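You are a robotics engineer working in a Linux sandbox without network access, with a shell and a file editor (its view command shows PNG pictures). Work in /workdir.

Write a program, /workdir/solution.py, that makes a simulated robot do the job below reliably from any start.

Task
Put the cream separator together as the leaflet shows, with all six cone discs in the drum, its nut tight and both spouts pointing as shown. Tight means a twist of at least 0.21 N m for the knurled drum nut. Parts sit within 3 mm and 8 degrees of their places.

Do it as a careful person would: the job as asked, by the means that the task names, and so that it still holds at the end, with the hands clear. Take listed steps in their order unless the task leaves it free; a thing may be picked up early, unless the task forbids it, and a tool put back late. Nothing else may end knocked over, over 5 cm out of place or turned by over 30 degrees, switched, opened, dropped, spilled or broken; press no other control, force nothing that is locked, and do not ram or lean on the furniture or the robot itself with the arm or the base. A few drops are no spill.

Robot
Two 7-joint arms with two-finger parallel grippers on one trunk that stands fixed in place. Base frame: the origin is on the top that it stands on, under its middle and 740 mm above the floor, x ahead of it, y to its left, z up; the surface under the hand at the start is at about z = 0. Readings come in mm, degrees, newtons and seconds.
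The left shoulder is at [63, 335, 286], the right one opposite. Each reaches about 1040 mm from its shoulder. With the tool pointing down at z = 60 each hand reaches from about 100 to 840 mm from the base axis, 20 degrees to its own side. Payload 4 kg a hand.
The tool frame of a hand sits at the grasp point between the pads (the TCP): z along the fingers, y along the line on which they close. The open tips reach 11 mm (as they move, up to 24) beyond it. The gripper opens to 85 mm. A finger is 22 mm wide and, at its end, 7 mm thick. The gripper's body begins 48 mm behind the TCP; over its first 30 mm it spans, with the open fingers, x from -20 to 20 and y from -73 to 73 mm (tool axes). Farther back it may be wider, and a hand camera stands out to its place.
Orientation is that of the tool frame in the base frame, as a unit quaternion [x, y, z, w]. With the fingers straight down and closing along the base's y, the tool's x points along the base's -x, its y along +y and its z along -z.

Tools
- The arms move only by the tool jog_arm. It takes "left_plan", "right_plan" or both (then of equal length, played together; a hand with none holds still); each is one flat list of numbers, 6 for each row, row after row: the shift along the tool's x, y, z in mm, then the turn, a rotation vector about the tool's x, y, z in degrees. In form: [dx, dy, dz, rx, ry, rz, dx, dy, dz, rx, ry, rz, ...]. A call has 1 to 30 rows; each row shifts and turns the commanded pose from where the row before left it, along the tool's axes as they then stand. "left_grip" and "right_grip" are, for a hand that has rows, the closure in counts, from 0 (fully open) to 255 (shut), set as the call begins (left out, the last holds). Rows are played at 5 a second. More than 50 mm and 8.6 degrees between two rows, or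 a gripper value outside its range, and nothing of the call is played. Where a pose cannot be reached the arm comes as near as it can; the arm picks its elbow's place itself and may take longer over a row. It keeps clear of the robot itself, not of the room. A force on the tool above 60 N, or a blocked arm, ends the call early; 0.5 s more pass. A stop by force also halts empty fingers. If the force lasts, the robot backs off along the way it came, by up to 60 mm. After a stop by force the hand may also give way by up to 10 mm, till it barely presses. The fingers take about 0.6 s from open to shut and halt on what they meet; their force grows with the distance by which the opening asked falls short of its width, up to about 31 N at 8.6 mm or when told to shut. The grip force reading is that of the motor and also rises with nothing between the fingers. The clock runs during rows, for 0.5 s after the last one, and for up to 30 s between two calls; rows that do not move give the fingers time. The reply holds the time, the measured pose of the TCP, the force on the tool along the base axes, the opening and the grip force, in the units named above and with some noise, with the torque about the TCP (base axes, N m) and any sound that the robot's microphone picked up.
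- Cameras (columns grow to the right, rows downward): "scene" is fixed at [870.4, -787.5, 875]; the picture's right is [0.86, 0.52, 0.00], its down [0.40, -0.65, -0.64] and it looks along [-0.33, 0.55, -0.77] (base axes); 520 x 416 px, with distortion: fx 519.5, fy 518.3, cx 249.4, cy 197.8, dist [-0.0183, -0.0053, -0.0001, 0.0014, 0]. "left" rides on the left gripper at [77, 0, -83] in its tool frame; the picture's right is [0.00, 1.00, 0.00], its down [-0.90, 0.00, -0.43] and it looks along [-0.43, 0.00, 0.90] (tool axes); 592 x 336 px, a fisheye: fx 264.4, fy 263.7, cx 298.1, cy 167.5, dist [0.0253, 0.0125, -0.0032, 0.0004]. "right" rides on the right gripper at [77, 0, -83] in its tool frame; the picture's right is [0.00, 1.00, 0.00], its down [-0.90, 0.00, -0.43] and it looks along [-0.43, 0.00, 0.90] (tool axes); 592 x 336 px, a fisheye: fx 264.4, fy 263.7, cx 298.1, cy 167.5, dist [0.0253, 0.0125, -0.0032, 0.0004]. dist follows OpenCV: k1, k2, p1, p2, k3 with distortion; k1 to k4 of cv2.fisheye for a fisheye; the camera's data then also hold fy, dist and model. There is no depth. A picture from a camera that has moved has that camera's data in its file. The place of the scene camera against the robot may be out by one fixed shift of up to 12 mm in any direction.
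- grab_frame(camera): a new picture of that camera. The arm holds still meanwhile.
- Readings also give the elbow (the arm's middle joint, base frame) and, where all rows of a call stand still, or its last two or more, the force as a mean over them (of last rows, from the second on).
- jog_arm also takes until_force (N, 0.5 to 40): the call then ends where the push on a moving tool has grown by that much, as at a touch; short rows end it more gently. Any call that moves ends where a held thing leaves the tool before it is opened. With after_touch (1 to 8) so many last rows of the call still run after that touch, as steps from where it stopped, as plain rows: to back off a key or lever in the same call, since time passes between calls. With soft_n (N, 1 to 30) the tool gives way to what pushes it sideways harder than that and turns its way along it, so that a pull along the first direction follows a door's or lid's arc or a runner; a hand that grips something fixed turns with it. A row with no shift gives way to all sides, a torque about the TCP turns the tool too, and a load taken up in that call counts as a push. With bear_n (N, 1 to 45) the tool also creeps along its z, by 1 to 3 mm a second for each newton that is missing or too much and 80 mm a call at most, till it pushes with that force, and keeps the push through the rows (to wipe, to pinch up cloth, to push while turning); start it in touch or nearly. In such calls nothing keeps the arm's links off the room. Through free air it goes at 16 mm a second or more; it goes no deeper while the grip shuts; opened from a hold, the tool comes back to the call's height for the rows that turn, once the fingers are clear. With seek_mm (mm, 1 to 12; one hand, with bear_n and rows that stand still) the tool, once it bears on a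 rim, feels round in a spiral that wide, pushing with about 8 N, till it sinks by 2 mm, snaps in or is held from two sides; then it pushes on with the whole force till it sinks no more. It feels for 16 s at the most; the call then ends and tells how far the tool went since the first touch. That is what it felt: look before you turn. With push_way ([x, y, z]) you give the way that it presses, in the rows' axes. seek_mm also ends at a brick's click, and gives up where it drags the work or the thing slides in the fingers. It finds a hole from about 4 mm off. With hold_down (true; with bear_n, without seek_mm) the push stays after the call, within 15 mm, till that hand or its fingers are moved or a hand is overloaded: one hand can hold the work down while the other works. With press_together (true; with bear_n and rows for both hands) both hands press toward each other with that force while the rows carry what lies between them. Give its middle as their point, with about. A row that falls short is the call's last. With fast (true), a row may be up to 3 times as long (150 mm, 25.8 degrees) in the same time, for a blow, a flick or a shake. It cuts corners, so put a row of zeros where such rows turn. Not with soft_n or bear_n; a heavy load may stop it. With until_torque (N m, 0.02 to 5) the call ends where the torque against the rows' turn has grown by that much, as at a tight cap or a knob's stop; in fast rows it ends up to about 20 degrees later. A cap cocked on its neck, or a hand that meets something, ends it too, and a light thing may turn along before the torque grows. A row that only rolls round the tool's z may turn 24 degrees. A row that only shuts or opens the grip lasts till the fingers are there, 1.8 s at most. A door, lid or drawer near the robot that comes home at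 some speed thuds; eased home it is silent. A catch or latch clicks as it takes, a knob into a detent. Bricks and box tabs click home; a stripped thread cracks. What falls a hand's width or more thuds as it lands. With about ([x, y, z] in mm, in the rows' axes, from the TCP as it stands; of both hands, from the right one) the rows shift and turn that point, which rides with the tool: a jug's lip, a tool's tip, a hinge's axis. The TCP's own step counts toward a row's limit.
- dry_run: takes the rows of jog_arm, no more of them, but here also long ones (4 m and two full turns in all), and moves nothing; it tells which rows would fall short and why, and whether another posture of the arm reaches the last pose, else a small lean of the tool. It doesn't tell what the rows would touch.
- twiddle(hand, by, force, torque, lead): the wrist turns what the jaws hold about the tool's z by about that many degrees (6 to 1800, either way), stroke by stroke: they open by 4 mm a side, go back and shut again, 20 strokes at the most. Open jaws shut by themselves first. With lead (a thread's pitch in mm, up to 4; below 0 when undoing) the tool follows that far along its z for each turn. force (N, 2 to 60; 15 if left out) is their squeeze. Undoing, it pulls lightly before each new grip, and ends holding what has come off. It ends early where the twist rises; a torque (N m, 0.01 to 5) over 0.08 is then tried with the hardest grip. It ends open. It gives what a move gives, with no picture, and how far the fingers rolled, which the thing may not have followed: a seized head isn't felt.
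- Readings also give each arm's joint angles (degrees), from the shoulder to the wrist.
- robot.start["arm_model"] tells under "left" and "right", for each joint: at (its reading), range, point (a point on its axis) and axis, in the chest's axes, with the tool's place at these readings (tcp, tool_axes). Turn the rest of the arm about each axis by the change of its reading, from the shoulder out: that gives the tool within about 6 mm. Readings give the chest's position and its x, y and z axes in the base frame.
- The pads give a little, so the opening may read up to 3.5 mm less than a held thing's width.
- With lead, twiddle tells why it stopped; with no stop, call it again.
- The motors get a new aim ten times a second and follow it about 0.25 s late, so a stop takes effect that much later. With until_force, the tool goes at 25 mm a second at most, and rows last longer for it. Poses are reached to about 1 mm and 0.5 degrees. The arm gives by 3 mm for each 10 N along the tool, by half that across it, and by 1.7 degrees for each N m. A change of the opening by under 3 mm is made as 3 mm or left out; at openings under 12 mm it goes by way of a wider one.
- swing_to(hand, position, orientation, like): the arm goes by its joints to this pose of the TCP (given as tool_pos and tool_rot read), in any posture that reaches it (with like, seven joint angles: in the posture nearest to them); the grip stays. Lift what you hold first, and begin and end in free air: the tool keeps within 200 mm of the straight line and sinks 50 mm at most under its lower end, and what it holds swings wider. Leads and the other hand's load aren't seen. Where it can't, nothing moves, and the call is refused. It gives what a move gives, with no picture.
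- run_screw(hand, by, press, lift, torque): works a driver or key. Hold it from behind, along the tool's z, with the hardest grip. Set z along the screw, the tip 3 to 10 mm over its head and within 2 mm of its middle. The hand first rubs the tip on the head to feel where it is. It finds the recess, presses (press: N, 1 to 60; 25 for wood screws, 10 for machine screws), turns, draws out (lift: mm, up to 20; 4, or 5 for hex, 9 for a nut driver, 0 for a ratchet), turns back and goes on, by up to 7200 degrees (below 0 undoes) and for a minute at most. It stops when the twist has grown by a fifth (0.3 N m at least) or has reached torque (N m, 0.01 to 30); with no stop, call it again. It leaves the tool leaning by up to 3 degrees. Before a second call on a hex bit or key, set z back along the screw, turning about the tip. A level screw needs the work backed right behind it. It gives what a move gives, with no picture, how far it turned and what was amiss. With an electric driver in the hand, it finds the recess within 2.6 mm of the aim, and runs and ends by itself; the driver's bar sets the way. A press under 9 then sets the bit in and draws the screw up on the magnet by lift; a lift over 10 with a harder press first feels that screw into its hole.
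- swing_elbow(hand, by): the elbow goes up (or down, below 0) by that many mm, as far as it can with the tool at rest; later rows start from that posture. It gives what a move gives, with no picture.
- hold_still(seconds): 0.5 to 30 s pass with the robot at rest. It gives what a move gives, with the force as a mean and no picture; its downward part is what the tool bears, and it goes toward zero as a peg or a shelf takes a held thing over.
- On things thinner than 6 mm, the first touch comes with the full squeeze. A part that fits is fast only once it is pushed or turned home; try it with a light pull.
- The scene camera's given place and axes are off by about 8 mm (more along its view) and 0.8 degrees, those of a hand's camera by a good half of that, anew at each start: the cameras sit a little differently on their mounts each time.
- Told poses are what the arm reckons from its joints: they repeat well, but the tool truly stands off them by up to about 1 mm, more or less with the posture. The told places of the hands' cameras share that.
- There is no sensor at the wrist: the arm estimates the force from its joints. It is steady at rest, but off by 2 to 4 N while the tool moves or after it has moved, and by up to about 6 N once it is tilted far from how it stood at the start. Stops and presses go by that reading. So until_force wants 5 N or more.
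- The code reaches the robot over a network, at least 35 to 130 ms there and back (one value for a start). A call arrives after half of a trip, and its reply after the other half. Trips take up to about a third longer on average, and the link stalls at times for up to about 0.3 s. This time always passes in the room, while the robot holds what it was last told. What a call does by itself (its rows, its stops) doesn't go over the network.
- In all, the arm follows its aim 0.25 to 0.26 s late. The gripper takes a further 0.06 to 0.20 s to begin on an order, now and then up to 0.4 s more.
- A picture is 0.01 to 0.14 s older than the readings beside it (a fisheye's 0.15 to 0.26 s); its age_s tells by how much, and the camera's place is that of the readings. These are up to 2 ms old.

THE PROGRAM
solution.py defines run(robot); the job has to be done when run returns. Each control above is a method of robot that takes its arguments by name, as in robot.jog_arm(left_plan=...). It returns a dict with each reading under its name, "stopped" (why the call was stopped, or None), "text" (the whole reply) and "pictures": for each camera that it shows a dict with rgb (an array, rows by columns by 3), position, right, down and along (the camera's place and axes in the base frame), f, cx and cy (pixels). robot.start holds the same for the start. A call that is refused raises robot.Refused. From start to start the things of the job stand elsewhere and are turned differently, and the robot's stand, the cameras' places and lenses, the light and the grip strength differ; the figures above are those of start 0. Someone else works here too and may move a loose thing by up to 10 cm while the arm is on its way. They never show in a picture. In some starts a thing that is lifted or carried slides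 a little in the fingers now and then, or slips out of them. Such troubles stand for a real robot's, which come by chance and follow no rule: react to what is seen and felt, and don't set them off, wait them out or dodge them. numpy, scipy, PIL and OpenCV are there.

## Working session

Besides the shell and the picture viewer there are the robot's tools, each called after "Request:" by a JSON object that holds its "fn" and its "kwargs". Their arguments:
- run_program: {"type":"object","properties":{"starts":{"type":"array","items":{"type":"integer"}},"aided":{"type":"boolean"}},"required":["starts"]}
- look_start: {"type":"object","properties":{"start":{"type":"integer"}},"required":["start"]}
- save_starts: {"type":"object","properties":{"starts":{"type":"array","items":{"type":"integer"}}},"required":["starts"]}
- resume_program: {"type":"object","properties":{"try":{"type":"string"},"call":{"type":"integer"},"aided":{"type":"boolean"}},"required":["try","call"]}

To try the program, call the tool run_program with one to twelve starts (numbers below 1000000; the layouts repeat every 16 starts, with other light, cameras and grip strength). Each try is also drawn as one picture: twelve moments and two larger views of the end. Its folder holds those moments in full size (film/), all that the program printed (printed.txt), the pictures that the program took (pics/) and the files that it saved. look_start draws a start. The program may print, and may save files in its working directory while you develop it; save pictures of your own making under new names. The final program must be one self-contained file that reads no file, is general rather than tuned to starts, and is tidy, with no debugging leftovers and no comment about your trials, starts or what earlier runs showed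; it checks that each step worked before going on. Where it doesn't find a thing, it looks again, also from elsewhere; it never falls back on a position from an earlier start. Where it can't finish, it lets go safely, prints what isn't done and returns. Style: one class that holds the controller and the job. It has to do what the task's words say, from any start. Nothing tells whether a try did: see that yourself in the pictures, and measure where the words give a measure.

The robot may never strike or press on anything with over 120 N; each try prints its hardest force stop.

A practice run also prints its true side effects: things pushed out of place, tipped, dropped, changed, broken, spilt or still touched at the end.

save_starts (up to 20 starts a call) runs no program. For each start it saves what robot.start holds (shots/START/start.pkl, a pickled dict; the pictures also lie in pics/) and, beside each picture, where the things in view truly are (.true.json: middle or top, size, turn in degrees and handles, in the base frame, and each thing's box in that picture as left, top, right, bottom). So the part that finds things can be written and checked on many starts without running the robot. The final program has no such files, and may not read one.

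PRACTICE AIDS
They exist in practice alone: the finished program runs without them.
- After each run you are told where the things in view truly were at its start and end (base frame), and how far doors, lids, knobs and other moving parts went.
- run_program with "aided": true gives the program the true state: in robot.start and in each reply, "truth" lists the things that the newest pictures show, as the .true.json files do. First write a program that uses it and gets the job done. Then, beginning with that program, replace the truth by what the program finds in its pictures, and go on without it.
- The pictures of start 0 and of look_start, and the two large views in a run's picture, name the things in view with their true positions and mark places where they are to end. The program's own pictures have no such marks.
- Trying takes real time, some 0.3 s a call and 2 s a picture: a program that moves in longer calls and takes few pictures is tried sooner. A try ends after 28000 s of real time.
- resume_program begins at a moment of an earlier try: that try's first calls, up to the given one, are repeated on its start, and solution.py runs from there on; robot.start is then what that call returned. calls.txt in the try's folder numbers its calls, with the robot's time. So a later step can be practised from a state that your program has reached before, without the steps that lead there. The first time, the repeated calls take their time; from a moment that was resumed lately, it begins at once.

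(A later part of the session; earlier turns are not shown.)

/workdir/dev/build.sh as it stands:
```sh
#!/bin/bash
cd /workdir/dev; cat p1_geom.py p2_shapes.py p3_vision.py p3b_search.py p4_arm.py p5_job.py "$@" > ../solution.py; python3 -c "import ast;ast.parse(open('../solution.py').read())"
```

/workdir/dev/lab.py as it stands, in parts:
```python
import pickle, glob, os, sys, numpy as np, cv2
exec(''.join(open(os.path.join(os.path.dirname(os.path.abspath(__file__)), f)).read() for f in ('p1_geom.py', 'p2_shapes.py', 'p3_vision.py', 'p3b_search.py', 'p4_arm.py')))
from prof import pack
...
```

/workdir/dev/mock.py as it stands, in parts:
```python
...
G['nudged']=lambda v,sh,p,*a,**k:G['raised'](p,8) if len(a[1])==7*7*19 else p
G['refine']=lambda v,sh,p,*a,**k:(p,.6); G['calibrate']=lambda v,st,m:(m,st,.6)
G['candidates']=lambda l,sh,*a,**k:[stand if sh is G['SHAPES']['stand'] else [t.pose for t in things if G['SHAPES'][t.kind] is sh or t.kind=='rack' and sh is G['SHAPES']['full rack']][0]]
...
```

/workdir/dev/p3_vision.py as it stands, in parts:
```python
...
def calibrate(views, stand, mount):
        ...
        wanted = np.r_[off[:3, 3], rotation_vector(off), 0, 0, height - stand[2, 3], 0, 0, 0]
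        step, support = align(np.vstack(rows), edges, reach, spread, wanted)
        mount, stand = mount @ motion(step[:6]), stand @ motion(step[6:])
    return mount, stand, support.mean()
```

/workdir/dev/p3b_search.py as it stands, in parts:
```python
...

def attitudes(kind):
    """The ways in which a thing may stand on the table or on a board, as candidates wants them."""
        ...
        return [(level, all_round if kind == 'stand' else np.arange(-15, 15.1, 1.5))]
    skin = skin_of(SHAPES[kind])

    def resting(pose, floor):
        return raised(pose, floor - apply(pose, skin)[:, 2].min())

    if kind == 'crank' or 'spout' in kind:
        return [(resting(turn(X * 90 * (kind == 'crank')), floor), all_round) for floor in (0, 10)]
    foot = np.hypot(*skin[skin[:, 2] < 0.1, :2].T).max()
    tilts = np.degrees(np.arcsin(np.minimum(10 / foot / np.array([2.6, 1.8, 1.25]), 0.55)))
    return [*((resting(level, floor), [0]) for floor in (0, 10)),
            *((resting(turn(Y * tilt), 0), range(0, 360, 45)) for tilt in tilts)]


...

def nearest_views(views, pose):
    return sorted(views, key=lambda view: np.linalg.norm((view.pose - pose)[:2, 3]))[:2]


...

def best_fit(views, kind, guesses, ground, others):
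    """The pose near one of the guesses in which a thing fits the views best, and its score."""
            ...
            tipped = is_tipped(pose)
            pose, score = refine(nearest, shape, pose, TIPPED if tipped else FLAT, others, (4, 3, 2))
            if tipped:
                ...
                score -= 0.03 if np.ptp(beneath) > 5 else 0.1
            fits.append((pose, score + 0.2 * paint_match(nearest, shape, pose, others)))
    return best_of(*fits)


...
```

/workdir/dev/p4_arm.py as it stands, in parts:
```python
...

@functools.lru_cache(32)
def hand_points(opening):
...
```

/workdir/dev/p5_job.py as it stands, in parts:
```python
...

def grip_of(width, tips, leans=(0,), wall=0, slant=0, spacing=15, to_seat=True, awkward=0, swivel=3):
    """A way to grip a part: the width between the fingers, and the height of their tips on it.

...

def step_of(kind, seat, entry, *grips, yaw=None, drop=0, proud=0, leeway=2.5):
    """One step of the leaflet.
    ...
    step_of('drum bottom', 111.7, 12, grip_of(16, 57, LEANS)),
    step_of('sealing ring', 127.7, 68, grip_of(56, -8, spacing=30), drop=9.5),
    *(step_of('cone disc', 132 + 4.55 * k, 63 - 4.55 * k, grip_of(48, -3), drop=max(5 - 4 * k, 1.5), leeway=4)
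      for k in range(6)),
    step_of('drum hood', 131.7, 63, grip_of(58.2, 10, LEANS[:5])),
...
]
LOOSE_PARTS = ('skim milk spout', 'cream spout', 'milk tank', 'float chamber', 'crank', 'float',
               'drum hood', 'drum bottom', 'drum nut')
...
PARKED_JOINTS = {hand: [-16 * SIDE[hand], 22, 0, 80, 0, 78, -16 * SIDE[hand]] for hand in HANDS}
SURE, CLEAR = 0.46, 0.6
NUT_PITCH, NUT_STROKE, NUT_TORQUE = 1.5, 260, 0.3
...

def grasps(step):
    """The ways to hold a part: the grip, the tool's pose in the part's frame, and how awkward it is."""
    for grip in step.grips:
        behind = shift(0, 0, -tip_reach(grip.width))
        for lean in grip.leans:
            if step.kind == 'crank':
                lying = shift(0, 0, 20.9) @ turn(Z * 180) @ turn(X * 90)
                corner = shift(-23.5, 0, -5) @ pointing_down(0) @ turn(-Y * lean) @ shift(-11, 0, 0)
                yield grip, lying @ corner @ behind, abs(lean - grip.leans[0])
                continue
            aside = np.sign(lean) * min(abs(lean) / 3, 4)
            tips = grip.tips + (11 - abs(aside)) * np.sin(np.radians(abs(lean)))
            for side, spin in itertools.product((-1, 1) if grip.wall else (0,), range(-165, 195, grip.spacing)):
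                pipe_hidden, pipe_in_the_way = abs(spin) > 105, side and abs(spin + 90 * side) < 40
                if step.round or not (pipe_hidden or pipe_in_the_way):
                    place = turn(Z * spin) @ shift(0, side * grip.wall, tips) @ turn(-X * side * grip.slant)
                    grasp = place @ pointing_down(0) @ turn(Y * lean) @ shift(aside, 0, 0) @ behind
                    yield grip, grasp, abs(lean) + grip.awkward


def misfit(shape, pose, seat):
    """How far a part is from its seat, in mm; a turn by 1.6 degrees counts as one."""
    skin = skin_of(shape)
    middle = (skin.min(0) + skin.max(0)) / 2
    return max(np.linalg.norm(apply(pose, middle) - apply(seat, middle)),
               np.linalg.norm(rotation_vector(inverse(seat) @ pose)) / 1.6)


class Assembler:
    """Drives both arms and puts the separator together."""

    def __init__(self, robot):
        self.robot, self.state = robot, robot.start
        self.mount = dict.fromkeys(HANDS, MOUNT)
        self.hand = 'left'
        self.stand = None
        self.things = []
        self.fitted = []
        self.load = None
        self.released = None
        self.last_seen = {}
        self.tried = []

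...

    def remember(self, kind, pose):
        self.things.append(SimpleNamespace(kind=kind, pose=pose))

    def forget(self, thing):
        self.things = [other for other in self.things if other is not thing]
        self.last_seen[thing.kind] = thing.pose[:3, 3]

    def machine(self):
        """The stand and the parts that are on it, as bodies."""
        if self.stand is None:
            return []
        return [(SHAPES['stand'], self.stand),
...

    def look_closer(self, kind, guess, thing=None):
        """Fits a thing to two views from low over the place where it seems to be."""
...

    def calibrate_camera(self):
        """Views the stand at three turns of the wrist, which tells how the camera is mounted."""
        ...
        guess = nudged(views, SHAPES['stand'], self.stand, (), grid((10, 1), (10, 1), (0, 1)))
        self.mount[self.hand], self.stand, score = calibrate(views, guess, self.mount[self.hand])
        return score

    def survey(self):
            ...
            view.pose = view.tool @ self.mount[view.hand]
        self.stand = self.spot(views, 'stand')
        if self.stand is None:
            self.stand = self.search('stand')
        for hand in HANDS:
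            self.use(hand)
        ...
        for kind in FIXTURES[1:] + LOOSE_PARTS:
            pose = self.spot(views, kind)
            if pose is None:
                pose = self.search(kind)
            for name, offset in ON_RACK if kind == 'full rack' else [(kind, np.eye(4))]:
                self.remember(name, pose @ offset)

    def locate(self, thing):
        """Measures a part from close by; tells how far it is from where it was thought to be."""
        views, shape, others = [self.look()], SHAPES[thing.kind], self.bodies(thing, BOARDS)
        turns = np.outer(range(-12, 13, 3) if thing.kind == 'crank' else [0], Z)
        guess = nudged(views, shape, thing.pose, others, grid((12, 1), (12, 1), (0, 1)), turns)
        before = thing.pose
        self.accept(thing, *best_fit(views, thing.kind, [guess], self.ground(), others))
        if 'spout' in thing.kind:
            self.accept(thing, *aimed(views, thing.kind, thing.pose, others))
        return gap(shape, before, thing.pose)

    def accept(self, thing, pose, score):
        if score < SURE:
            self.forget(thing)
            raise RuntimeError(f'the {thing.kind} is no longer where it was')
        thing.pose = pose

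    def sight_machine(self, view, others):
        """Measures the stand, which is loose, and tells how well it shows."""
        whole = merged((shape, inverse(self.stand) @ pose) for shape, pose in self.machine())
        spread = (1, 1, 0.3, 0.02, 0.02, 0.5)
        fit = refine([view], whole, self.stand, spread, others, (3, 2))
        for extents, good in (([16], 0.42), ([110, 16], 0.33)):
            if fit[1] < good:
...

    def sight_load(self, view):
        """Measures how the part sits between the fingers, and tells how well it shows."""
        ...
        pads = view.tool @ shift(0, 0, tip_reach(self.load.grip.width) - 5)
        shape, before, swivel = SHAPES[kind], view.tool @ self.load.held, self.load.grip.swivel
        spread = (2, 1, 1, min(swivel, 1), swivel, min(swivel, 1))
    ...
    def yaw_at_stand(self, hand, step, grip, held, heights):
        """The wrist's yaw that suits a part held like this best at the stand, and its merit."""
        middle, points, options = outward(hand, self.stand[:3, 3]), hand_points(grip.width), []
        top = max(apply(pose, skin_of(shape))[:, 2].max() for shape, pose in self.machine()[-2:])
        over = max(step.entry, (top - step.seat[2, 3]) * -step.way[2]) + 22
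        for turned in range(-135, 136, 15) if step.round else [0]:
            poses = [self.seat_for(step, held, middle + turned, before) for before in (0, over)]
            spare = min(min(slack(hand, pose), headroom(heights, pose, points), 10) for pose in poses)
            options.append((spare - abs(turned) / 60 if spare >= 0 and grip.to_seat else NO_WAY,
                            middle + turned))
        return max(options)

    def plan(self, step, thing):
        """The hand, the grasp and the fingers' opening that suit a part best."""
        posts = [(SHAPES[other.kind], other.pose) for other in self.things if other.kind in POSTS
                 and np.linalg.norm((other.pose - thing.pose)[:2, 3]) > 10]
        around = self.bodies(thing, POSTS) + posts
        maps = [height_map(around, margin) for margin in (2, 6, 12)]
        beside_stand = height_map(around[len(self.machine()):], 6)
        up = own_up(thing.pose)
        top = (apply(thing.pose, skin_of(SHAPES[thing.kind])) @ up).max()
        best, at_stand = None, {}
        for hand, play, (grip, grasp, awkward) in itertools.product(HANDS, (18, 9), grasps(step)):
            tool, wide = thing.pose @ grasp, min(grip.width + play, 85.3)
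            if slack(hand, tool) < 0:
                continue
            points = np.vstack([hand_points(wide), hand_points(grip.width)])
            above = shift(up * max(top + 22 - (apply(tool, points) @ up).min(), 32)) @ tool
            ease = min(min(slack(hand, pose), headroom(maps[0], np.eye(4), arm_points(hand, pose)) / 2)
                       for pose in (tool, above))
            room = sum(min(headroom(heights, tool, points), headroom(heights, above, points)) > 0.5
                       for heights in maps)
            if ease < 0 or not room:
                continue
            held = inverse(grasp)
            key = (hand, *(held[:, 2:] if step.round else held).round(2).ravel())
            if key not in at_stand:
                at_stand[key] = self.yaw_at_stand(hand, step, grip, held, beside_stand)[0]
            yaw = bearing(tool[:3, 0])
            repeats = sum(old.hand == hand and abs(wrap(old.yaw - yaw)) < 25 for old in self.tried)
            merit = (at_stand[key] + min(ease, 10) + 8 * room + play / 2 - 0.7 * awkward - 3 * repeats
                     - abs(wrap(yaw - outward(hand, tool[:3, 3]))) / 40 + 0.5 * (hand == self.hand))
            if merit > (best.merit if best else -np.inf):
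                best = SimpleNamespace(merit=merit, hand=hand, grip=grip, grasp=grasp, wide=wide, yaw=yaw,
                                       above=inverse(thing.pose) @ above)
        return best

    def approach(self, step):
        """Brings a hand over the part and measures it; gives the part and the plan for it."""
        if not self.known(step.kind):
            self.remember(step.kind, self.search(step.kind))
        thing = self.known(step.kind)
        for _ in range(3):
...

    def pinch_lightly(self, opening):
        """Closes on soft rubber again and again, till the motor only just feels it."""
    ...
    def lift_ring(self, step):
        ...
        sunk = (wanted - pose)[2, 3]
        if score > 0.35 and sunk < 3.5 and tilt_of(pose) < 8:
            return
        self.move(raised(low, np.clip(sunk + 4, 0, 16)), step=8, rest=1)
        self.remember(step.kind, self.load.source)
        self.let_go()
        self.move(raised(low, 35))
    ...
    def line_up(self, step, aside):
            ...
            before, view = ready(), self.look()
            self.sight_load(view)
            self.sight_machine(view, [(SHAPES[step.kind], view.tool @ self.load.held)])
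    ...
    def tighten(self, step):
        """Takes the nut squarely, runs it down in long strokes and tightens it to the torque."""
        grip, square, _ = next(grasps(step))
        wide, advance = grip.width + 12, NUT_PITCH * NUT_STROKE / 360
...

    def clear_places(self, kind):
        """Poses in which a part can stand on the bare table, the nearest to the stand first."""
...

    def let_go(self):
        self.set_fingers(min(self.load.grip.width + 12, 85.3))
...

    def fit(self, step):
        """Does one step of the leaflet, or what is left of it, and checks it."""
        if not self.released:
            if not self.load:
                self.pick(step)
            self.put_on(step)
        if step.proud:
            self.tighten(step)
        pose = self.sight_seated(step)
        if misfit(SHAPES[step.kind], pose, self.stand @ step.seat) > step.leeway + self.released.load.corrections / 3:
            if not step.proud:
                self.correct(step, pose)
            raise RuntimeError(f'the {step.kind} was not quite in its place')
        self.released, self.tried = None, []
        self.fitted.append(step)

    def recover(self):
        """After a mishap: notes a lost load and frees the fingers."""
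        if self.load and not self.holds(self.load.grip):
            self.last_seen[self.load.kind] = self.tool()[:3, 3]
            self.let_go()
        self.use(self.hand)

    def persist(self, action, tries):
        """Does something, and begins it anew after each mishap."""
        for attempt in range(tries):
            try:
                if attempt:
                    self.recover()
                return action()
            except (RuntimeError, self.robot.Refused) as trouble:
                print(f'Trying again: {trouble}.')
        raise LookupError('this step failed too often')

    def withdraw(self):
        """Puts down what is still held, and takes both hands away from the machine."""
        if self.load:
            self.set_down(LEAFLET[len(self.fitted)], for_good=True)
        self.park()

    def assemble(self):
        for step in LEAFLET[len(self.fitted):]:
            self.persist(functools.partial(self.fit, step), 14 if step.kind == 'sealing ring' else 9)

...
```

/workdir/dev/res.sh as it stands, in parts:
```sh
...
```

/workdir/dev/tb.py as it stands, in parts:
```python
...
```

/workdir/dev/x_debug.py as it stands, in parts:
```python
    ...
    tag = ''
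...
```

```bash
cd /workdir/dev; python3 - <<'E'
exec(open('/workdir/dev/pv.py').read().split("if __name__")[0])
D=pickle.load(open('../runs/040_start4/dry.pkl','rb'))
n=0
for place,lean,yaw,goal,L,r in D:
    e,w=elbow_for('right',goal); f=(w-e)@goal[:3,:3]; bend=angle_between(f,Z); tw=bearing(f)
    ok='every' in r['text']
    if not ok: print(f"lean {lean:.0f} rel {wrap(yaw-outward('right',place)):.0f} bend {bend:.0f} tw {tw:.0f} slack {slack('right',goal):.0f} len {np.linalg.norm(w-SHOULDER['right']):.0f} L{L}",r['text'][28:120])
    elif slack('right',goal)<0: n+=1; print(f"   ok but lean {lean:.0f} bend {bend:.0f} tw {tw:.0f} len {np.linalg.norm(w-SHOULDER['right']):.0f}",end=';')
print(n)
E
```

```text
   ok but lean 35 bend 35 tw -180 len 259;   ok but lean 39 bend 22 tw 163 len 389;   ok but lean -17 bend 1 tw -28 len 298;   ok but lean 35 bend 45 tw -161 len 383;lean 63 rel 1 bend 128 tw -176 slack -49 len 163 L12  row 7, 8, 9, 10, 11 (row 7: joint 4 at its end (1 is at the shoulder); short by 9.0 mm and 
   ok but lean 24 bend 16 tw 168 len 263;   ok but lean 15 bend 66 tw 178 len 577;lean 51 rel -12 bend 74 tw 169 slack -27 len 207 L10  row 7, 8, 9 (row 7: joint 4 at its end (1 is at the shoulder); short by 9.0 mm and 2.0 degr
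   ok but lean 5 bend 44 tw 164 len 498;lean 34 rel 3 bend 40 tw -179 slack -19 len 228 L13  row 12 (row 12: joint 4 at its end (1 is at the shoulder); short by 31.0 mm and 0.0 degrees
   ok but lean 3 bend 28 tw 176 len 365;   ok but lean -13 bend 30 tw -166 len 524;lean 75 rel -170 bend 126 tw -175 slack -13 len 687 L30  row 24, 25, 26, 27, 28, 29 (row 24: joint 6 at its end (1 is at the shoulder); short by 14.
   ok but lean 38 bend 25 tw 168 len 346;   ok but lean 30 bend 25 tw 162 len 308;   ok but lean 25 bend 58 tw 160 len 473;   ok but lean 38 bend 32 tw -175 len 327;   ok but lean -27 bend 8 tw -121 len 471;   ok but lean 36 bend 36 tw -180 len 263;lean 65 rel -33 bend 75 tw 156 slack 2 len 263 L12  row 7, 8, 9, 10, 11 (row 7: joint 4 at its end (1 is at the shoulder); short by 21.0 mm and
   ok but lean 24 bend 5 tw -124 len 391;   ok but lean 25 bend 95 tw 165 len 692;   ok but lean -20 bend 5 tw 52 len 332;lean 46 rel 9 bend 62 tw -174 slack -14 len 232 L13  row 12 (row 12: joint 4 at its end (1 is at the shoulder); short by 50.0 mm and 0.0 degrees
   ok but lean 9 bend 47 tw 180 len 482;   ok but lean 25 bend 23 tw 170 len 269;lean 67 rel -27 bend 86 tw 136 slack -15 len 229 L16  row 10, 11, 12, 13, 14, 15 (row 10: joint 4 at its end (1 is at the shoulder); short by 11.
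   ok but lean 11 bend 57 tw 178 len 551;   ok but lean 29 bend 87 tw -178 len 642;   ok but lean 39 bend 43 tw 167 len 348;   ok but lean 32 bend 86 tw -176 len 622;lean 74 rel 0 bend 110 tw -179 slack 3 len 285 L13  row 9, 10, 11, 12 (row 9: joint 4 at its end (1 is at the shoulder); short by 8.0 mm and 3.
lean 39 rel 162 bend 107 tw 167 slack -7 len 698 L28  row 25 (row 25: joint 6 at its end (1 is at the shoulder); short by 7.0 mm and 6.0 degrees;
lean -42 rel 16 bend 116 tw 12 slack -3 len 717 L11  row 8, 9 (row 8: joint 6 at its end (1 is at the shoulder); short by 23.0 mm and 5.0 degree
lean 53 rel -27 bend 70 tw 154 slack -22 len 215 L13  row 9, 10, 11, 12 (row 9: joint 4 at its end (1 is at the shoulder); short by 9.0 mm and 3.
   ok but lean 61 bend 88 tw 173 len 253;   ok but lean 11 bend 49 tw 161 len 481;lean 49 rel 154 bend 116 tw 162 slack -3 len 709 L17  row 14, 15 (row 14: joint 6 at its end (1 is at the shoulder); short by 13.0 mm and 6.0 deg
   ok but lean 39 bend 78 tw -179 len 529;   ok but lean 30 bend 59 tw -166 len 461;   ok but lean 14 bend 63 tw -174 len 579;   ok but lean 73 bend 123 tw -146 len 709;   ok but lean 24 bend 78 tw -180 len 615;   ok but lean -12 bend 28 tw -176 len 506;   ok but lean 35 bend 24 tw -175 len 320;33
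```

```bash
cd /workdir/dev; cat > p3c_fallen.py <<'E'


# ---------------------------------------------------------------------------------- fallen parts

TILTS_AT_REST = {'crank': (90, -90), 'drum bottom': (0, 30, 108), 'sealing ring': (0, 22),
                 'cone disc': (0, 35, 126, 150, 180), 'drum hood': (0, 90, 126, 180),
                 'drum nut': (0, 90), 'float': (0, 20, 134), 'milk tank': (0, 20, 61, 180),
                 'tap': (85,)}
REVERSIBLE = ('sealing ring', 'drum nut')
ANYHOW = (5, 5, 4, 10, 10, 10)


def main_body(kind):
    """A part's shape without a pipe, if it has one."""
    return SHAPES[kind][:1] if 'spout' in kind else SHAPES[kind]


def middle_of(kind, pose):
    return apply(pose, skin_of(main_body(kind)).mean(0))


def fallen_attitudes(kind):
    """The ways in which a part may lie after a fall, as candidates wants them."""
    spacing = 6 if kind in ('crank', 'drum bottom', 'tap') else 15
    centred = shift(-middle_of(kind, np.eye(4)))
    return [(resting(kind, turn(X * tilt) @ centred, floor), range(0, 360, spacing if tilt % 180 else 360))
            for tilt in TILTS_AT_REST.get(kind, (0, 20, 90, 160, 180)) for floor in (0, 10)]


def all_attitudes(kind):
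    """Attitudes of a part whose axis points evenly in all directions."""
    if kind == 'crank':
        return [turn(Z * yaw) @ turn(X * side) for side in (90, -90) for yaw in range(0, 360, 6)]
    heights = np.linspace(1, -1, 200)[:101 if kind in REVERSIBLE else None]
    return [turn(swing(Z, np.sqrt(1 - z * z) * heading(137.5 * k) + z * Z)) for k, z in enumerate(heights)]


def softened(view):
    gradients = [1.8 * cv2.GaussianBlur(gradient, (0, 0), 1.5) for gradient in view.gradients]
    return SimpleNamespace(**{**vars(view), 'gradients': gradients})


def rough_poses(views, kind, place, extent, supports):
    """For each attitude, where a part fits best near a place when it lies on one of the height maps."""
    shape, views, fits = main_body(kind), [softened(view) for view in views], []
    skin = np.random.default_rng(0).permutation(skin_of(shape))[:250]
    across = grid((extent, 2), (extent, 2), (0, 1))
    for attitude in all_attitudes(kind):
        pose = shift(place * (1, 1, 0)) @ attitude @ shift(-skin.mean(0))
        points = (apply(pose, skin) + across[:, None]).reshape(-1, 3)
        lifts = [(heights[cells_of(points)] - points[:, 2]).reshape(len(across), -1).max(1).round()
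                 for heights in supports]
        offsets = np.unique(np.vstack([across + np.outer(lift, Z) for lift in lifts]), axis=0)
        level = Z * np.median(offsets[:, 2])
        scores = slide(views, shape, shift(level) @ pose, offsets - level)
        fits.append((shift(offsets[scores.argmax()]) @ pose, scores.max()))
    return [pose for pose, _ in ranked(fits)]


def credibility(views, shape, pose, others):
    """From 0, for a pose that is hidden or is that of a known twin, to 1."""
    for other, place in others:
        least = 2.3 if place[2, 3] > 100 else 10
        if other is shape and np.linalg.norm((pose - place)[:3, 3]) < least:
            return 0
    seen, whole = (sum(len(traced(view, shape, pose, bodies)[0]) for view in views) for bodies in (others, ()))
    return min(2 * seen / (whole + 1), 1)


def fit_anyhow(views, kind, place, extent, supports, others):
    """The pose near a place, in whatever attitude, in which a part fits the views best, and its score."""
    def fitted(shape, poses, reaches):
        fits = [rated(views, shape, pose, ANYHOW, others, reaches) for pose in poses]
        return ranked((pose, score * credibility(views, shape, pose, others)) for pose, score in fits)

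    body = main_body(kind)
    flip = turn(X * 180, Z * skin_of(body)[:, 2].max() / 2)
    fits = fitted(body, rough_poses(views, kind, place, extent, supports)[:24], (6, 4, 3))
    poses = [pose for pose, _ in fits[:4]]
    fits = fitted(body, poses + [pose @ flip for pose in poses[:2]], (4, 3, 2))
    if 'spout' in kind:
        fits = fitted(SHAPES[kind], [aimed(views[:2], kind, pose, others)[0] for pose, _ in fits], (3, 2))
    pose, score = fits[0]
    return pose @ flip if kind in REVERSIBLE and pose[2, 2] < 0 else pose, score
E
python3 - <<'E'
import re
def sub(f,a,b,n=1):
    s=open(f).read(); assert s.count(a)>=1,(f,a); assert n!=1 or s.count(a)==1,(f,a,s.count(a)); open(f,'w').write(s.replace(a,b))
f='p3b_search.py'
sub(f,'''def attitudes(kind):''','''def resting(kind, pose, floor=0):
    return raised(pose, floor - apply(pose, skin_of(SHAPES[kind]))[:, 2].min())


def attitudes(kind):''')
sub(f,'''    skin = skin_of(SHAPES[kind])

    def resting(pose, floor):
        return raised(pose, floor - apply(pose, skin)[:, 2].min())

    if kind == 'crank' or 'spout' in kind:
        return [(resting(turn(X * 90 * (kind == 'crank')), floor), all_round) for floor in (0, 10)]
''','''    if kind == 'crank' or 'spout' in kind:
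        return [(resting(kind, turn(X * 90 * (kind == 'crank')), floor), all_round) for floor in (0, 10)]
    skin = skin_of(SHAPES[kind])
''')
sub(f,'''resting(level, floor)''','''resting(kind, level, floor)''')
sub(f,'''resting(turn(Y * tilt), 0)''','''resting(kind, turn(Y * tilt))''')
sub(f,'''def best_fit(views''','''def ranked(fits):
    return sorted(fits, key=lambda fit: -fit[1])


def rated(views, shape, pose, spread, others, reaches=(4, 3, 2)):
    """The refined pose, and a score that counts its paints as well as its edges."""
    pose, score = refine(views, shape, pose, spread, others, reaches)
    return pose, score + 0.2 * paint_match(views, shape, pose, others)


def best_fit(views''')
sub(f,'''refine(nearest, shape, pose, TIPPED if tipped else FLAT, others, (4, 3, 2))''','''rated(nearest, shape, pose, TIPPED if tipped else FLAT, others)''')
sub(f,'''            fits.append((pose, score + 0.2 * paint_match(nearest, shape, pose, others)))''','''            fits.append((pose, score))''')
f='p4_arm.py'
s=open(f).read(); a=s.index('@functools.lru_cache(32)')
s=s[:a]+'''def hand_boxes(opening):
    """Boxes round one half of the hand, its camera and the wrist: two corners and a spacing of points."""
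    tip, half = tip_reach(opening), opening / 2
    return [((-11, half, tip - 12), (11, half + 7, tip), 5),
            ((-14, half, tip - 30), (14, half + 15, tip - 12), 9),
            ((-20, half, -48), (20, half + 28, tip - 30), 13),
            ((-20, 0, -78), (20, 50 + 0.27 * opening, -48), 14),
            ((40, 0, -100), (92, 15, -66), 15),
            ((-40, 0, -100), (40, 40, -78), 16), ((-44, 0, -310), (44, 44, -140), 30)]


@functools.lru_cache(32)
def hand_points(opening):
    """Points all over the hand, in the tool's frame."""
    points = np.vstack([
        np.stack(np.meshgrid(*(np.linspace(a, b, int((b - a) / step) + 2) for a, b in zip(low, high))),
                 -1).reshape(-1, 3) for low, high, step in hand_boxes(opening)])
    return np.vstack([points, points * (1, -1, 1)])


def fouls(opening, points):
    """Whether the hand, coming in along its fingers, meets one of these points in the tool's frame."""
    points = np.c_[points[:, 0], np.abs(points[:, 1]), points[:, 2]]
    return any(((points[:, :2] > low[:2]).all(1) & (points < high).all(1)).any()
               for low, high, _ in hand_boxes(opening))
'''
open(f,'w').write(s)
for f in ('build.sh','pv.py'):
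    s=open(f).read()
    s=s.replace("p3b_search.py p4","p3b_search.py p3c_fallen.py p4").replace("'p3b_search.py','p4","'p3b_search.py','p3c_fallen.py','p4"); open(f,'w').write(s)
E
grep -ln "p3b_search" *.py; cat t13.py
```

```text
lab.py
pv.py
t7.py
"""offline: planning on stored worlds"""
import sys, time
from sv import *
exec(open('p5_job.py').read())
for s in map(int,sys.argv[1:]):
    b=Assembler(SimpleNamespace(start={})); b.stand,b.things=pickle.load(open(f'world{s}.pkl','rb')); t0=time.time(); out=[]
    for st in LEAFLET:
        th=b.known(st.kind)
        try:
            p=b.plan(st,th); t=th.pose@p.grasp; lean=angle_between(p.grasp[:3,2],-Z)
            out.append(f"{st.kind.split()[-1][:4] if 'spout' not in st.kind else st.kind[:4]}:{p.hand[0]}{p.merit:.0f}"+(f"/l{lean:.0f}" if lean>1 and st.kind not in('crank','milk tank') else '')+(f"/w{p.wide-p.grip.width:.0f}" if p.wide<min(p.grip.width+17,85) else '')+('/LIP' if p.grip.width>79 else ''))
            b.hand=p.hand
        except AttributeError as e: out.append(st.kind.upper()+'!!!')
        b.forget(th); b.fitted.append(st)
    print(s,b.stand[:2,3].round(),' '.join(out),round(time.time()-t0))
```

```bash
cd /workdir/dev; sed -i "s/'p3b_search.py',/'p3b_search.py','p3c_fallen.py',/" lab.py; python3 - <<'E'
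def sub(f,a,b):
    s=open(f).read(); assert s.count(a)==1,(f,a,s.count(a)); open(f,'w').write(s.replace(a,b))
def between(f,a,b,new):
    s=open(f).read(); i=s.index(a); j=s.index(b,i); open(f,'w').write(s[:i]+new+s[j:])
f='p5_job.py'
between(f,'def grip_of(','def step_of(','''def grip_of(width, tips, leans=(0,), wall=0, slant=0, spacing=15, to_seat=True, awkward=0, swivel=3,
            press=0):
    """A way to grip a part: the width between the fingers, and the height of their tips on it.

    leans: by how much the hand may lean. wall, slant: the radius and slope of a pinched wall.
    spacing: the angle between grasps. to_seat: whether the fingers have room at the seat.
    swivel: by how much a picture may find the part turned between the pads.
    press: by how much the tips may press on the top that the part lies on.
    """
    return SimpleNamespace(**locals())


def rescue_grip(width, height, **more):
    """A grip from any side on a fallen part, at this height on it."""
    return grip_of(width, height, **{'leans': range(-170, 171, 10), 'to_seat': False, **more})


''')
sub(f,"grip_of(56, -8, spacing=30), drop=9.5),","""grip_of(56, -8, spacing=30), grip_of(56, -4, awkward=8),
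            grip_of(56, -0.5, awkward=16, press=2.5), drop=9.5),""")
sub(f,"""grip_of(48, -3), drop=max(5 - 4 * k, 1.5), leeway=4)
      for k in range(6)),""","""grip_of(48, -3),
              grip_of(48, -1, awkward=16, press=3), drop=max(5 - 4 * k, 1.5), leeway=4) for k in range(6)),""")
sub(f,"LOOSE_PARTS = (","""BY_THE_SKIRT = rescue_grip(5, 3.5, wall=41.6)
RESCUE_GRIPS = {
    'drum bottom': [rescue_grip(16, 50)], 'cone disc': [rescue_grip(48, 0.9)],
    'drum hood': [rescue_grip(58.2, 14)], 'drum nut': [rescue_grip(28.2, 6)],
    'skim milk spout': [rescue_grip(8.9, 61, wall=39.2), rescue_grip(5, 7, wall=41.6), BY_THE_SKIRT],
    'cream spout': [rescue_grip(8.9, 35, wall=39.2), BY_THE_SKIRT],
    'float chamber': [rescue_grip(8.9, 35, wall=39.2), BY_THE_SKIRT],
    'float': [rescue_grip(11.4, 21), rescue_grip(44, 6.5)],
    'milk tank': [rescue_grip(5.5, 75, wall=71.1, slant=6.3), BY_THE_SKIRT],
    'tap': [rescue_grip(21.6, 84),
            rescue_grip(21.6, 84, leans=range(-40, 41, 5), to_seat=True, swivel=0.1)],
}
LOOSE_PARTS = (""")
sub(f,"SURE, CLEAR = 0.46, 0.6","DOUBTFUL, SURE, CLEAR = 0.3, 0.46, 0.6")
between(f,'def grasps(step):','class Assembler','''def grasps(step):
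    """The ways to hold a part that stands: each a grip, the tool's pose and the direction from
    which the hand comes, both in the part's frame, and how awkward it is."""
    for grip in step.grips:
        behind = shift(0, 0, -tip_reach(grip.width))
        for lean in grip.leans:
            if step.kind == 'crank':
                lying = shift(0, 0, 20.9) @ turn(Z * 180) @ turn(X * 90)
                corner = shift(-23.5, 0, -5) @ pointing_down(0) @ turn(-Y * lean) @ shift(-11, 0, 0)
                for side in (1, -1):
                    mirror = np.diag([1, side, 1, 1])
                    yield grip, mirror @ lying @ corner @ behind @ mirror, side * Y, abs(lean - grip.leans[0])
                continue
            aside = np.sign(lean) * min(abs(lean) / 3, 4)
            tips = grip.tips + (11 - abs(aside)) * np.sin(np.radians(abs(lean)))
            for side, spin in itertools.product((-1, 1) if grip.wall else (0,), range(-165, 195, grip.spacing)):
                pipe_hidden, pipe_in_the_way = abs(spin) > 105, side and abs(spin + 90 * side) < 40
                if step.round or not (pipe_hidden or pipe_in_the_way):
                    place = turn(Z * spin) @ shift(0, side * grip.wall, tips) @ turn(-X * side * grip.slant)
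                    grasp = place @ pointing_down(0) @ turn(Y * lean) @ shift(aside, 0, 0) @ behind
                    yield grip, grasp, Z, abs(lean) + grip.awkward


def rescue_grasps(kind, pose):
    """The ways to hold a fallen part, from whose lean it can be stood up or nearly so."""
    skin, spins = skin_of(SHAPES[kind])[::3], [turn(Z * spin) for spin in range(0, 360, 15)]
    for grip in RESCUE_GRIPS.get(kind, ()):
        for side, lean in itertools.product((-1, 1) if grip.wall else (0,), grip.leans):
            place = shift(0, side * grip.wall, grip.tips) @ turn(-X * side * grip.slant)
            place = place @ pointing_down(0) @ turn(Y * lean)
            left_over = max(lean - 70, -40 - lean, 0)
            for spin, aside, depth in itertools.product(spins, (-8, -4, 0, 4, 8), (3, 7)):
                grasp = spin @ place @ shift(aside, 0, depth - tip_reach(grip.width))
                _, closing, along = (pose @ grasp)[2, :3]
                if along < -0.2 and abs(closing) < 0.3:
                    points = apply(inverse(grasp), skin)
                    if not any(fouls(min(grip.width + play, 85.3), points) for play in (3, 9, 18)):
                        awkward = 30 + left_over + abs(lean) / 8 + abs(aside) - depth + 10 * abs(closing)
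                        yield grip, grasp, -grasp[:3, 2], awkward


def ways_to_leave(kind, held):
    """Attitudes in which a held part can be left on the table, and whether it is meant to lie so.

    Where the hand can't lean far enough for that, the part is left to topple the rest of the way.
    """
    if kind == 'crank':
        options = [(X * 90, True), (-X * 90, True)]
    else:
        axis, ideal = unit(inverse(held)[:3, 1] * (1, 1, 0)), 85 * (kind == 'tap')
        options = [(axis * sign * abs(ideal - rest), not rest)
                   for rest in range(0, 170, 12) for sign in {1, -1 if ideal - rest else 1}]
    options = [(resting(kind, turn(vector)), meant) for vector, meant in options]
    return [(pose, meant) for pose, meant in options if (pose @ inverse(held))[2, 2] < -0.2]


def misfit(step, pose):
    """How far a part, in the stand's frame, is from its seat in mm; 1.6 degrees count as one."""
    skin, off = skin_of(SHAPES[step.kind]), inverse(step.seat) @ pose
    middle = (skin.min(0) + skin.max(0)) / 2
    angle = tilt_of(off) if step.round else np.linalg.norm(rotation_vector(off))
    return max(np.linalg.norm(apply(off, middle) - middle), angle / 1.6)


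''')
sub(f,"        self.last_seen = {}\n","        self.lost = None\n")
between(f,'    def remember(self','    def machine(self','''    def remember(self, kind, pose):
        self.things.append(SimpleNamespace(kind=kind, pose=pose, fallen=False))

    def forget(self, thing):
        self.things = [other for other in self.things if other is not thing]

    def lose(self, pose, release=None):
        """Notes about where the current part was lost, and how it would be held on its seat."""
        self.lost, self.released = SimpleNamespace(place=pose[:3, 3], release=release), None

''')
sub(f,"return sorted(fits, key=lambda fit: -fit[1])","return ranked(fits)")
between(f,'    def look_closer(self','    def calibrate_camera','''    def views_round(self, place, height, turns, aside=0):
        """Views of a place from this height, at several turns of the wrist."""
        over = shift(*place[:2], height)
        hand = max(HANDS, key=lambda hand: min(slack(hand, over @ pointing_down(0)), 10)
                   + SIDE[hand] * (place[1] - self.stand[1, 3]) / 100)
        return [self.view_from(hand, over @ pointing_down(outward(hand, place) + turned) @ shift(aside, 0, 0))
                for turned in turns]

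    def spot(self, views, kind):
        """The pose of a thing if the views show it; doubtful sightings get a closer look."""
        for pose, score in self.sightings(views, kind):
            if DOUBTFUL < score < 0.55 and kind not in FIXTURES:
                closer, others = self.views_round(pose[:3, 3], 150, (-45, 45)), self.bodies(without=BOARDS)
                guesses = [pose, *other_attitudes(closer, kind, pose, others)]
                pose, score = best_fit(closer, kind, guesses, self.ground(), others)
            if score > SURE:
                return pose
        return None

    def search(self, views, kind):
        """Looks for a thing that stands: in the views, then in new ones from all over."""
        for views in itertools.chain([views], map(self.tour, TOURS)):
            pose = self.spot(views, kind)
            if pose is not None:
                return pose
        raise LookupError(f'the {kind} is nowhere to be seen')

    def leads(self, views, kind):
        """Where the views may show a fallen part, with the scores, the likeliest first."""
        others, supports = self.bodies(without=BOARDS), [self.ground(), height_map(self.bodies(), 0)]
        covers = [(SHAPES['stand'][1:], self.stand), *others[1:]]
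        free, fits = np.ones(MAP_SIZE, bool), []
        for guess in candidates(layers_of(views, covers), main_body(kind), fallen_attitudes(kind), free, 6):
            nearest = nearest_views(views, guess, 3)
            fits.append(fit_anyhow(nearest, kind, middle_of(kind, guess), 18, supports, others))
            if fits[-1][1] > CLEAR:
                break
        return ranked(fits)

    def examine(self, kind, place, extent, support):
        """Fits a part, in whatever attitude, to three close views of a place."""
        views, others = self.views_round(place, place[2] + 130, (-90, 0, 90)), self.bodies(without=BOARDS)
        pose, score = fit_anyhow(views, kind, place, extent, [support, height_map(self.bodies(), 0)], others)
        level = rests(SHAPES[kind], pose, self.ground())[:2][-1]
        if gap(SHAPES[kind], pose, level) < 3:
            pose = refine(views, SHAPES[kind], level, FLAT, others, (3, 2))[0]
        return pose, score

    def hunt(self, step, place):
        """Looks for a part that may lie anyhow: round a place, on the machine, then all over."""
        kind, seat = step.kind, raised(self.stand @ step.seat, step.proud)
        for stations in (None, *TOURS):
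            views = self.tour(stations) if stations else self.views_round(place, 250, (-120, 0, 120), 50)
            spots = [(middle_of(kind, pose), 10, self.ground())
                     for pose, score in self.leads(views, kind)[:2] if score > DOUBTFUL]
            if not stations:
                level = apply(seat, skin_of(SHAPES[kind]))[:, 2].min()
                spots.append((middle_of(kind, seat), 36, np.full(MAP_SIZE, level)))
            pose, score = None, 0
            for spot in spots:
                if score < CLEAR:
                    pose, score = best_of((pose, score), self.examine(kind, *spot))
            if score > SURE:
                return pose
        raise LookupError(f'the {kind} is nowhere to be seen')

    def retrieve(self, step):
        """Finds a lost part. One that fell onto its seat counts as let go there."""
        pose = self.hunt(step, self.lost.place)
        if self.lost.release and misfit(step, inverse(self.stand) @ pose) < step.proud + 10:
            self.released = self.lost.release
        else:
            self.things.insert(0, SimpleNamespace(kind=step.kind, pose=pose, fallen=True))
        self.lost = None

''')
sub(f,'''        self.mount[self.hand], self.stand, score = calibrate(views, guess, self.mount[self.hand])
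        return score
''','''        mount, stand = calibrate(views, guess, self.mount[self.hand])
        score = min(refine([view], SHAPES['stand'], stand, [0.01] * 6, (), [2])[1] for view in views)
        if score < DOUBTFUL:
            self.park()
            raise RuntimeError('the stand is not where it was')
        self.mount[self.hand], self.stand = mount, stand
        return score
''')
sub('p3_vision.py',"step, support = align(np.vstack(rows)","step, _ = align(np.vstack(rows)")
sub('p3_vision.py',"return mount, stand, support.mean()","return mount, stand")
sub('p3b_search.py',"def nearest_views(views, pose):","def nearest_views(views, pose, count=2):")
sub('p3b_search.py',"[:2, 3]))[:2]","[:2, 3]))[:count]")
sub(f,'''        self.stand = self.spot(views, 'stand')
        if self.stand is None:
            self.stand = self.search('stand')
''','''        self.stand = self.search(views, 'stand')
''')
sub(f,'''            pose = self.spot(views, kind)
            if pose is None:
                pose = self.search(kind)
''','''            pose = self.search(views, kind)
''')
between(f,'    def locate(self','    def sight_machine','''    def locate(self, thing):
        """Measures a part from close by; tells how far it is from where it was thought to be."""
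        views, shape, others = [self.look()], SHAPES[thing.kind], self.bodies(thing, BOARDS)
        turns = np.outer(range(-12, 13, 3) if thing.kind == 'crank' else [0], Z)
        reach = 5 if thing.fallen else 12
        guess = nudged(views, shape, thing.pose, others, grid((reach, 1), (reach, 1), (0, 1)), turns)
        if thing.fallen:
            pose, score = rated(views, shape, guess, FLAT, others)
        else:
            pose, score = best_fit(views, thing.kind, [guess], self.ground(), others)
            if 'spout' in thing.kind and score > SURE:
                pose, score = aimed(views, thing.kind, pose, others)
        if score < (DOUBTFUL if thing.fallen else SURE):
            self.mislay(thing)
            raise RuntimeError(f'the {thing.kind} is no longer where it was')
        before, thing.pose = thing.pose, pose
        return gap(shape, before, pose)

    def mislay(self, thing):
        self.forget(thing)
        self.lose(thing.pose)

''')
sub(f,'''    def sight_load(self, view):''','''    def sight_load(self, view, swivel):''')
sub(f,'''shape, before, swivel = SHAPES[kind], view.tool @ self.load.held, self.load.grip.swivel''','''shape, before = SHAPES[kind], view.tool @ self.load.held''')
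sub(f,'''            self.sight_load(view)''','''            self.sight_load(view, self.load.grip.swivel)''')
sub(f,'''        self.released = None
        self.last_seen[step.kind] = self.stand[:3, 3]
''','''        self.lose(self.stand, self.released)
''')
sub(f,'''        middle, points, options = outward(hand, self.stand[:3, 3]), hand_points(grip.width), []
''','''        middle, points, options = outward(hand, self.stand[:3, 3]), hand_points(grip.width), []
        if not grip.to_seat:
            return NO_WAY, middle
''')
sub(f,'''            options.append((spare - abs(turned) / 60 if spare >= 0 and grip.to_seat else NO_WAY,
                            middle + turned))''','''            options.append((spare - abs(turned) / 60 if spare >= 0 else NO_WAY, middle + turned))''')
between(f,'    def plan(self','    def pinch_lightly','''    def plan(self, step, thing):
        """The hand, the grasp and the fingers' opening that suit a part best."""
        posts = [(SHAPES[other.kind], other.pose) for other in self.things if other.kind in POSTS
                 and np.linalg.norm((other.pose - thing.pose)[:2, 3]) > 8]
        around = self.bodies(thing, POSTS) + posts
        maps = [height_map(around, margin) for margin in (2, 6, 12)]
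        beside_stand = height_map(around[len(self.machine()):], 6)
        skin, best, at_stand = apply(thing.pose, skin_of(SHAPES[thing.kind])), None, {}
        options = [*grasps(step), *(rescue_grasps(step.kind, thing.pose) if thing.fallen else ())]
        for hand, play, (grip, grasp, way, awkward) in itertools.product(HANDS, (18, 9), options):
            tool, up, wide = thing.pose @ grasp, thing.pose[:3, :3] @ way, min(grip.width + play, 85.3)
            if up[2] < 0.2 or tool[2, 2] > -0.2 or slack(hand, tool) < 0:
                continue
            points = np.vstack([hand_points(wide), hand_points(grip.width)])
            above = shift(up * max((skin @ up).max() + 22 - (apply(tool, points) @ up).min(), 32)) @ tool
            ease = min(min(slack(hand, pose), headroom(maps[0], np.eye(4), arm_points(hand, pose)) / 2)
                       for pose in (tool, above))
            room = sum(min(headroom(heights, tool, points) + grip.press, headroom(heights, above, points)) > 0.5
                       for heights in maps)
            if ease < 0 or not room:
                continue
            held = inverse(grasp)
            key = (hand, grip.to_seat, *(held[:, 2:] if step.round else held).round(2).ravel())
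            if key not in at_stand:
                at_stand[key] = self.yaw_at_stand(hand, step, grip, held, beside_stand)[0]
            yaw, steep = bearing(tool[:3, 0]), max(angle_between(tool[:3, 2], -Z) - 40, 0)
            repeats = sum(old.hand == hand and abs(wrap(old.yaw - yaw)) < 25 for old in self.tried)
            merit = (at_stand[key] + min(ease, 10) + 8 * room + play / 2 - 0.7 * awkward - 3 * repeats - steep / 4
                     - abs(wrap(yaw - outward(hand, tool[:3, 3]))) / 40 + 0.5 * (hand == self.hand))
            if merit > (best.merit if best else -np.inf):
                best = SimpleNamespace(merit=merit, hand=hand, grip=grip, grasp=grasp, wide=wide, yaw=yaw,
                                       direct=at_stand[key] > NO_WAY, back=inverse(tool) @ above)
        return best

    def approach(self, step):
        """Brings a hand before the part and measures it; gives the part and the plan for it."""
        thing = self.known(step.kind)
        for _ in range(3):
            plan = self.plan(step, thing)
            if plan is None:
                self.mislay(thing)
                break
            self.tried.append(plan)
            self.use(plan.hand)
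            self.travel(thing.pose @ plan.grasp @ plan.back, plan.wide)
            if self.locate(thing) < 5:
                return thing, plan
        raise RuntimeError(f'no hand can take the {step.kind} as it lies')

    def pick(self, step):
        thing, plan = self.approach(step)
        tool, by_rescue = thing.pose @ plan.grasp, plan.grip not in step.grips
        above, way = tool @ plan.back, unit(tool[:3, :3] @ plan.back[:3, 3])
        self.move(above, step=20)
        if self.push(tool, -way, 10) > 4:
            self.move(above, step=20)
            raise RuntimeError(f'the fingers met something over the {step.kind}')
        self.settle(tool)
        if step.kind == 'sealing ring':
            self.pinch_lightly(55.6)
        else:
            self.set_fingers(0)
        if not self.holds(plan.grip):
            self.set_fingers(plan.wide)
            self.move(above, step=20)
            raise RuntimeError(f'the fingers did not close on the {step.kind}')
        self.forget(thing)
        self.load = SimpleNamespace(kind=step.kind, grip=plan.grip, source=thing, corrections=0,
                                    held=inverse(self.tool()) @ thing.pose, back=plan.back)
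        if step.kind == 'sealing ring':
            self.lift_ring(step)
        lifted = shift(32 * (way if thing.fallen and not by_rescue else Z)) @ self.tool()
        if not self.move(lifted, step=16) or not self.holds(plan.grip):
            raise RuntimeError(f'the {step.kind} did not come up')
        if by_rescue:
            self.sight_load(self.look(), 4)

''')
sub(f,"sunk < 3.5 and tilt_of(pose) < 8:","sunk < 3.5 and tilt_of(inverse(wanted) @ pose) < 8:")
sub(f,"        self.remember(step.kind, self.load.source)\n","        self.things.insert(0, self.load.source)\n")
between(f,'    def clear_places(self','    def let_go','''    def clear_places(self, kind, rest, margin):
        """For each place on the bare table, the nearest to the stand first, a part's poses there."""
        skin, heights = apply(rest, skin_of(SHAPES[kind])[::5]), height_map(self.bodies(), margin)
        places = grid((200, 25), (525, 25), (0, 1)) + (500, -100, 0)
        for place in sorted(places, key=lambda p: np.linalg.norm(p - self.stand[:3, 3] + 60 * X)):
            poses = [shift(place) @ turn(Z * yaw) for yaw in range(0, 360, 20)]
            poses = [pose @ rest for pose in poses if not heights[cells_of(apply(pose, skin))].any()]
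            if poses:
                yield poses

    def place_for_load(self, step, for_good):
        """A pose for the load on a clear patch of the table, from which it can be put on if possible."""
        hand, held, heights = self.hand, self.load.held, height_map(self.bodies(), 8)
        points = hand_points(min(self.load.grip.width + 12, 85.3))

        def ease(pose):
            tool = pose @ inverse(held)
            twist = abs(wrap(bearing(tool[:3, 0]) - outward(hand, tool[:3, 3])))
            poses = tool, tool @ self.load.back
            room = min(*(headroom(heights, pose, points) + 1 for pose in poses),
                       headroom(heights, np.eye(4), arm_points(hand, tool)))
            return min(*(slack(hand, pose) for pose in (*poses, raised(tool, 60))), 100 * room, 10) - twist / 60

        for rest, meant in ways_to_leave(step.kind, held):
            margins = (30, 14) if meant else (45, 25)
            places = itertools.chain(*(itertools.islice(self.clear_places(step.kind, rest, margin), 120)
                                       for margin in margins))
            poses = (pose for pose in (max(poses, key=ease) for poses in places) if ease(pose) > 0)
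            for pose in itertools.islice(poses, 40):
                if for_good or not meant:
                    return pose
                plan = self.plan(step, SimpleNamespace(kind=step.kind, pose=pose, fallen=is_tipped(pose)))
                if plan and plan.direct:
                    return pose
        raise LookupError(f'there is no room to put the {step.kind} down')

    def set_down(self, step, for_good=False):
        pose, load = self.place_for_load(step, for_good), self.load
        self.travel(raised(pose @ inverse(load.held), 20))
        self.push(raised(pose @ inverse(load.held), -8), -Z, 6)
        self.let_go()
        self.remember(step.kind, pose)
        self.things.insert(0, self.things.pop())
        if is_tipped(pose) and not for_good:
            self.mislay(self.things[0])
        self.move(self.tool() @ load.back, step=20, rest=1)

''')
between(f,'    def fit(self, step):','    def withdraw','''    def fit(self, step):
        """Does one step of the leaflet, or what is left of it, and checks it."""
        if self.lost:
            self.retrieve(step)
        if not self.released:
            if not self.load:
                self.pick(step)
            self.put_on(step)
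        if step.proud:
            self.tighten(step)
        pose = self.sight_seated(step)
        if misfit(step, inverse(self.stand) @ pose) > step.leeway + self.released.load.corrections / 3:
            if not step.proud:
                self.correct(step, pose)
            raise RuntimeError(f'the {step.kind} was not quite in its place')
        self.released, self.tried = None, []
        self.fitted.append(step)

    def recover(self, attempt):
        """After a mishap: frees the fingers of a lost load; now and then, doubts how a part lies."""
        step, load, tool = LEAFLET[min(len(self.fitted), len(LEAFLET) - 1)], self.load, self.tool()
        thing = None if load or self.released or self.lost else self.known(step.kind)
        if load and not self.holds(load.grip):
            seated = self.seat_for(step, load.held, bearing(tool[:3, 0]))
            release = SimpleNamespace(load=load, hand=self.hand, tool=seated)
            self.lose(tool @ load.held, release if load.grip.to_seat and slack(self.hand, seated) > 0 else None)
            self.let_go()
            self.move(within_reach(self.hand, self.drawn_back(step, tool), 12), step=25, rest=1)
        elif thing and self.tried and attempt % (2 if thing.fallen else 4) == 0:
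            self.mislay(thing)
        self.use(self.hand)

    def persist(self, action, tries):
        """Does something, and begins it anew after each mishap."""
        for attempt in range(tries):
            try:
                if attempt:
                    self.recover(attempt)
                return action()
            except (RuntimeError, self.robot.Refused) as trouble:
                print(f'Trying again: {trouble}.')
        raise LookupError('this step failed too often')

''')
sub(f,"14 if step.kind == 'sealing ring' else 9)","20 if step.kind == 'sealing ring' else 14)")
sub(f,"grip, square, _ = next(grasps(step))","grip, square, *_ = next(grasps(step))")
f='x_debug.py'
sub(f,"def sight_load(s, view):\n        a = s.load.held; r = super().sight_load(view);","def sight_load(s, view, sw):\n        a = s.load.held; r = super().sight_load(view, sw);")
sub(f,"misfit(SHAPES[step.kind], r, seat)","misfit(step, inverse(s.stand) @ r)")
sub(f,"def recover(s):","def recover(s, attempt):"); sub(f,"super().recover()","super().recover(attempt)")
sub(f,"; print('  set down at', fmt(s.known(step.kind).pose))","")
sub(f,"    def fit(s, step):","""    def place_for_load(s, step, for_good):
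        p = super().place_for_load(step, for_good); print('  place', fmt(p), f'tilt {tilt_of(p):.0f} tool', fmt(p @ inverse(s.load.held))); return p
    def hunt(s, step, place):
        print('  HUNT', place.round()); p = super().hunt(step, place); print('  found', fmt(p), f'tilt {tilt_of(p):.0f}', s.tru(step.kind, p[:3, 3])); return p
    def fit(s, step):""")
sub(f,"s.tried = []; s.fitted","s.tried = []; s.lost = getattr(s, 'lost', None); [vars(t).setdefault('fallen', False) for t in s.things]; s.fitted")
sub(f,"class Dev(Assembler):","""_fit_anyhow = fit_anyhow
def fit_anyhow(views, kind, place, extent, *a):
    p, sc = _fit_anyhow(views, kind, place, extent, *a); print(f'  anyhow e{extent} {sc:.2f}', middle_of(kind, p).round(), f'tilt {tilt_of(p):.0f}', flush=True); return p, sc
class Dev(Assembler):""")
sub(f,"grip {p.grip.width}', fmt(thing.pose @ p.grasp))","grip {p.grip.width}/{p.grip.tips} lean {angle_between(p.grasp[:3,2], -Z):.0f}', fmt(thing.pose @ p.grasp))")
E
sed -i "s/b.stand,b.things=pickle.load(open(f'world{s}.pkl','rb'));/b.stand,b.things=pickle.load(open(f'world{s}.pkl','rb')); [setattr(t,'fallen',False) for t in b.things];/" t13.py; export OMP_NUM_THREADS=1 OPENBLAS_NUM_THREADS=1; python3 t13.py 0 3 6 12; sed -i "s/G\['calibrate'\]=lambda v,st,m:(m,st,.6)/G['calibrate']=lambda v,st,m:(m,st)/" mock.py; ./build.sh x_debug.py r_all.py; python3 mock.py 6
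```

```text
0 [ 527. -191.] cran:l53 bott:r53 ring:r53 disc:r53 disc:r53 disc:r53 disc:r53 disc:r53 disc:r53 hood:r53 nut:r46/l11 skim:l-57 crea:r53 cham:l44/l8 floa:r53 tank:l52 tap:r50 5
3 [ 510. -192.] cran:l52 bott:r53 ring:r53 disc:r53 disc:r53 disc:r53 disc:r53 disc:r53 disc:r53 hood:r53 nut:r53 skim:l-57/LIP crea:r53 cham:l47/l8 floa:r53 tank:r53 tap:r49 4
6 [ 521. -182.] cran:l52 bott:r53 ring:r53 disc:r53 disc:r53 disc:r53 disc:r53 disc:r53 disc:r53 hood:r53 nut:r27/l33 skim:l-57/LIP crea:r53 cham:l47/l8 floa:r53 tank:r53 tap:r50 5
12 [528.  16.] cran:l46 bott:r53 ring:r53 disc:r53 disc:r53 disc:r53 disc:r53 disc:r53 disc:r53 hood:r53 nut:r53 skim:l53/LIP crea:l53 cham:l53 floa:r53 tank:l53 tap:l48/l8 5
17 fitted; finished ; t 450.2000000000001 ['skim milk spout needs another grip.']
```

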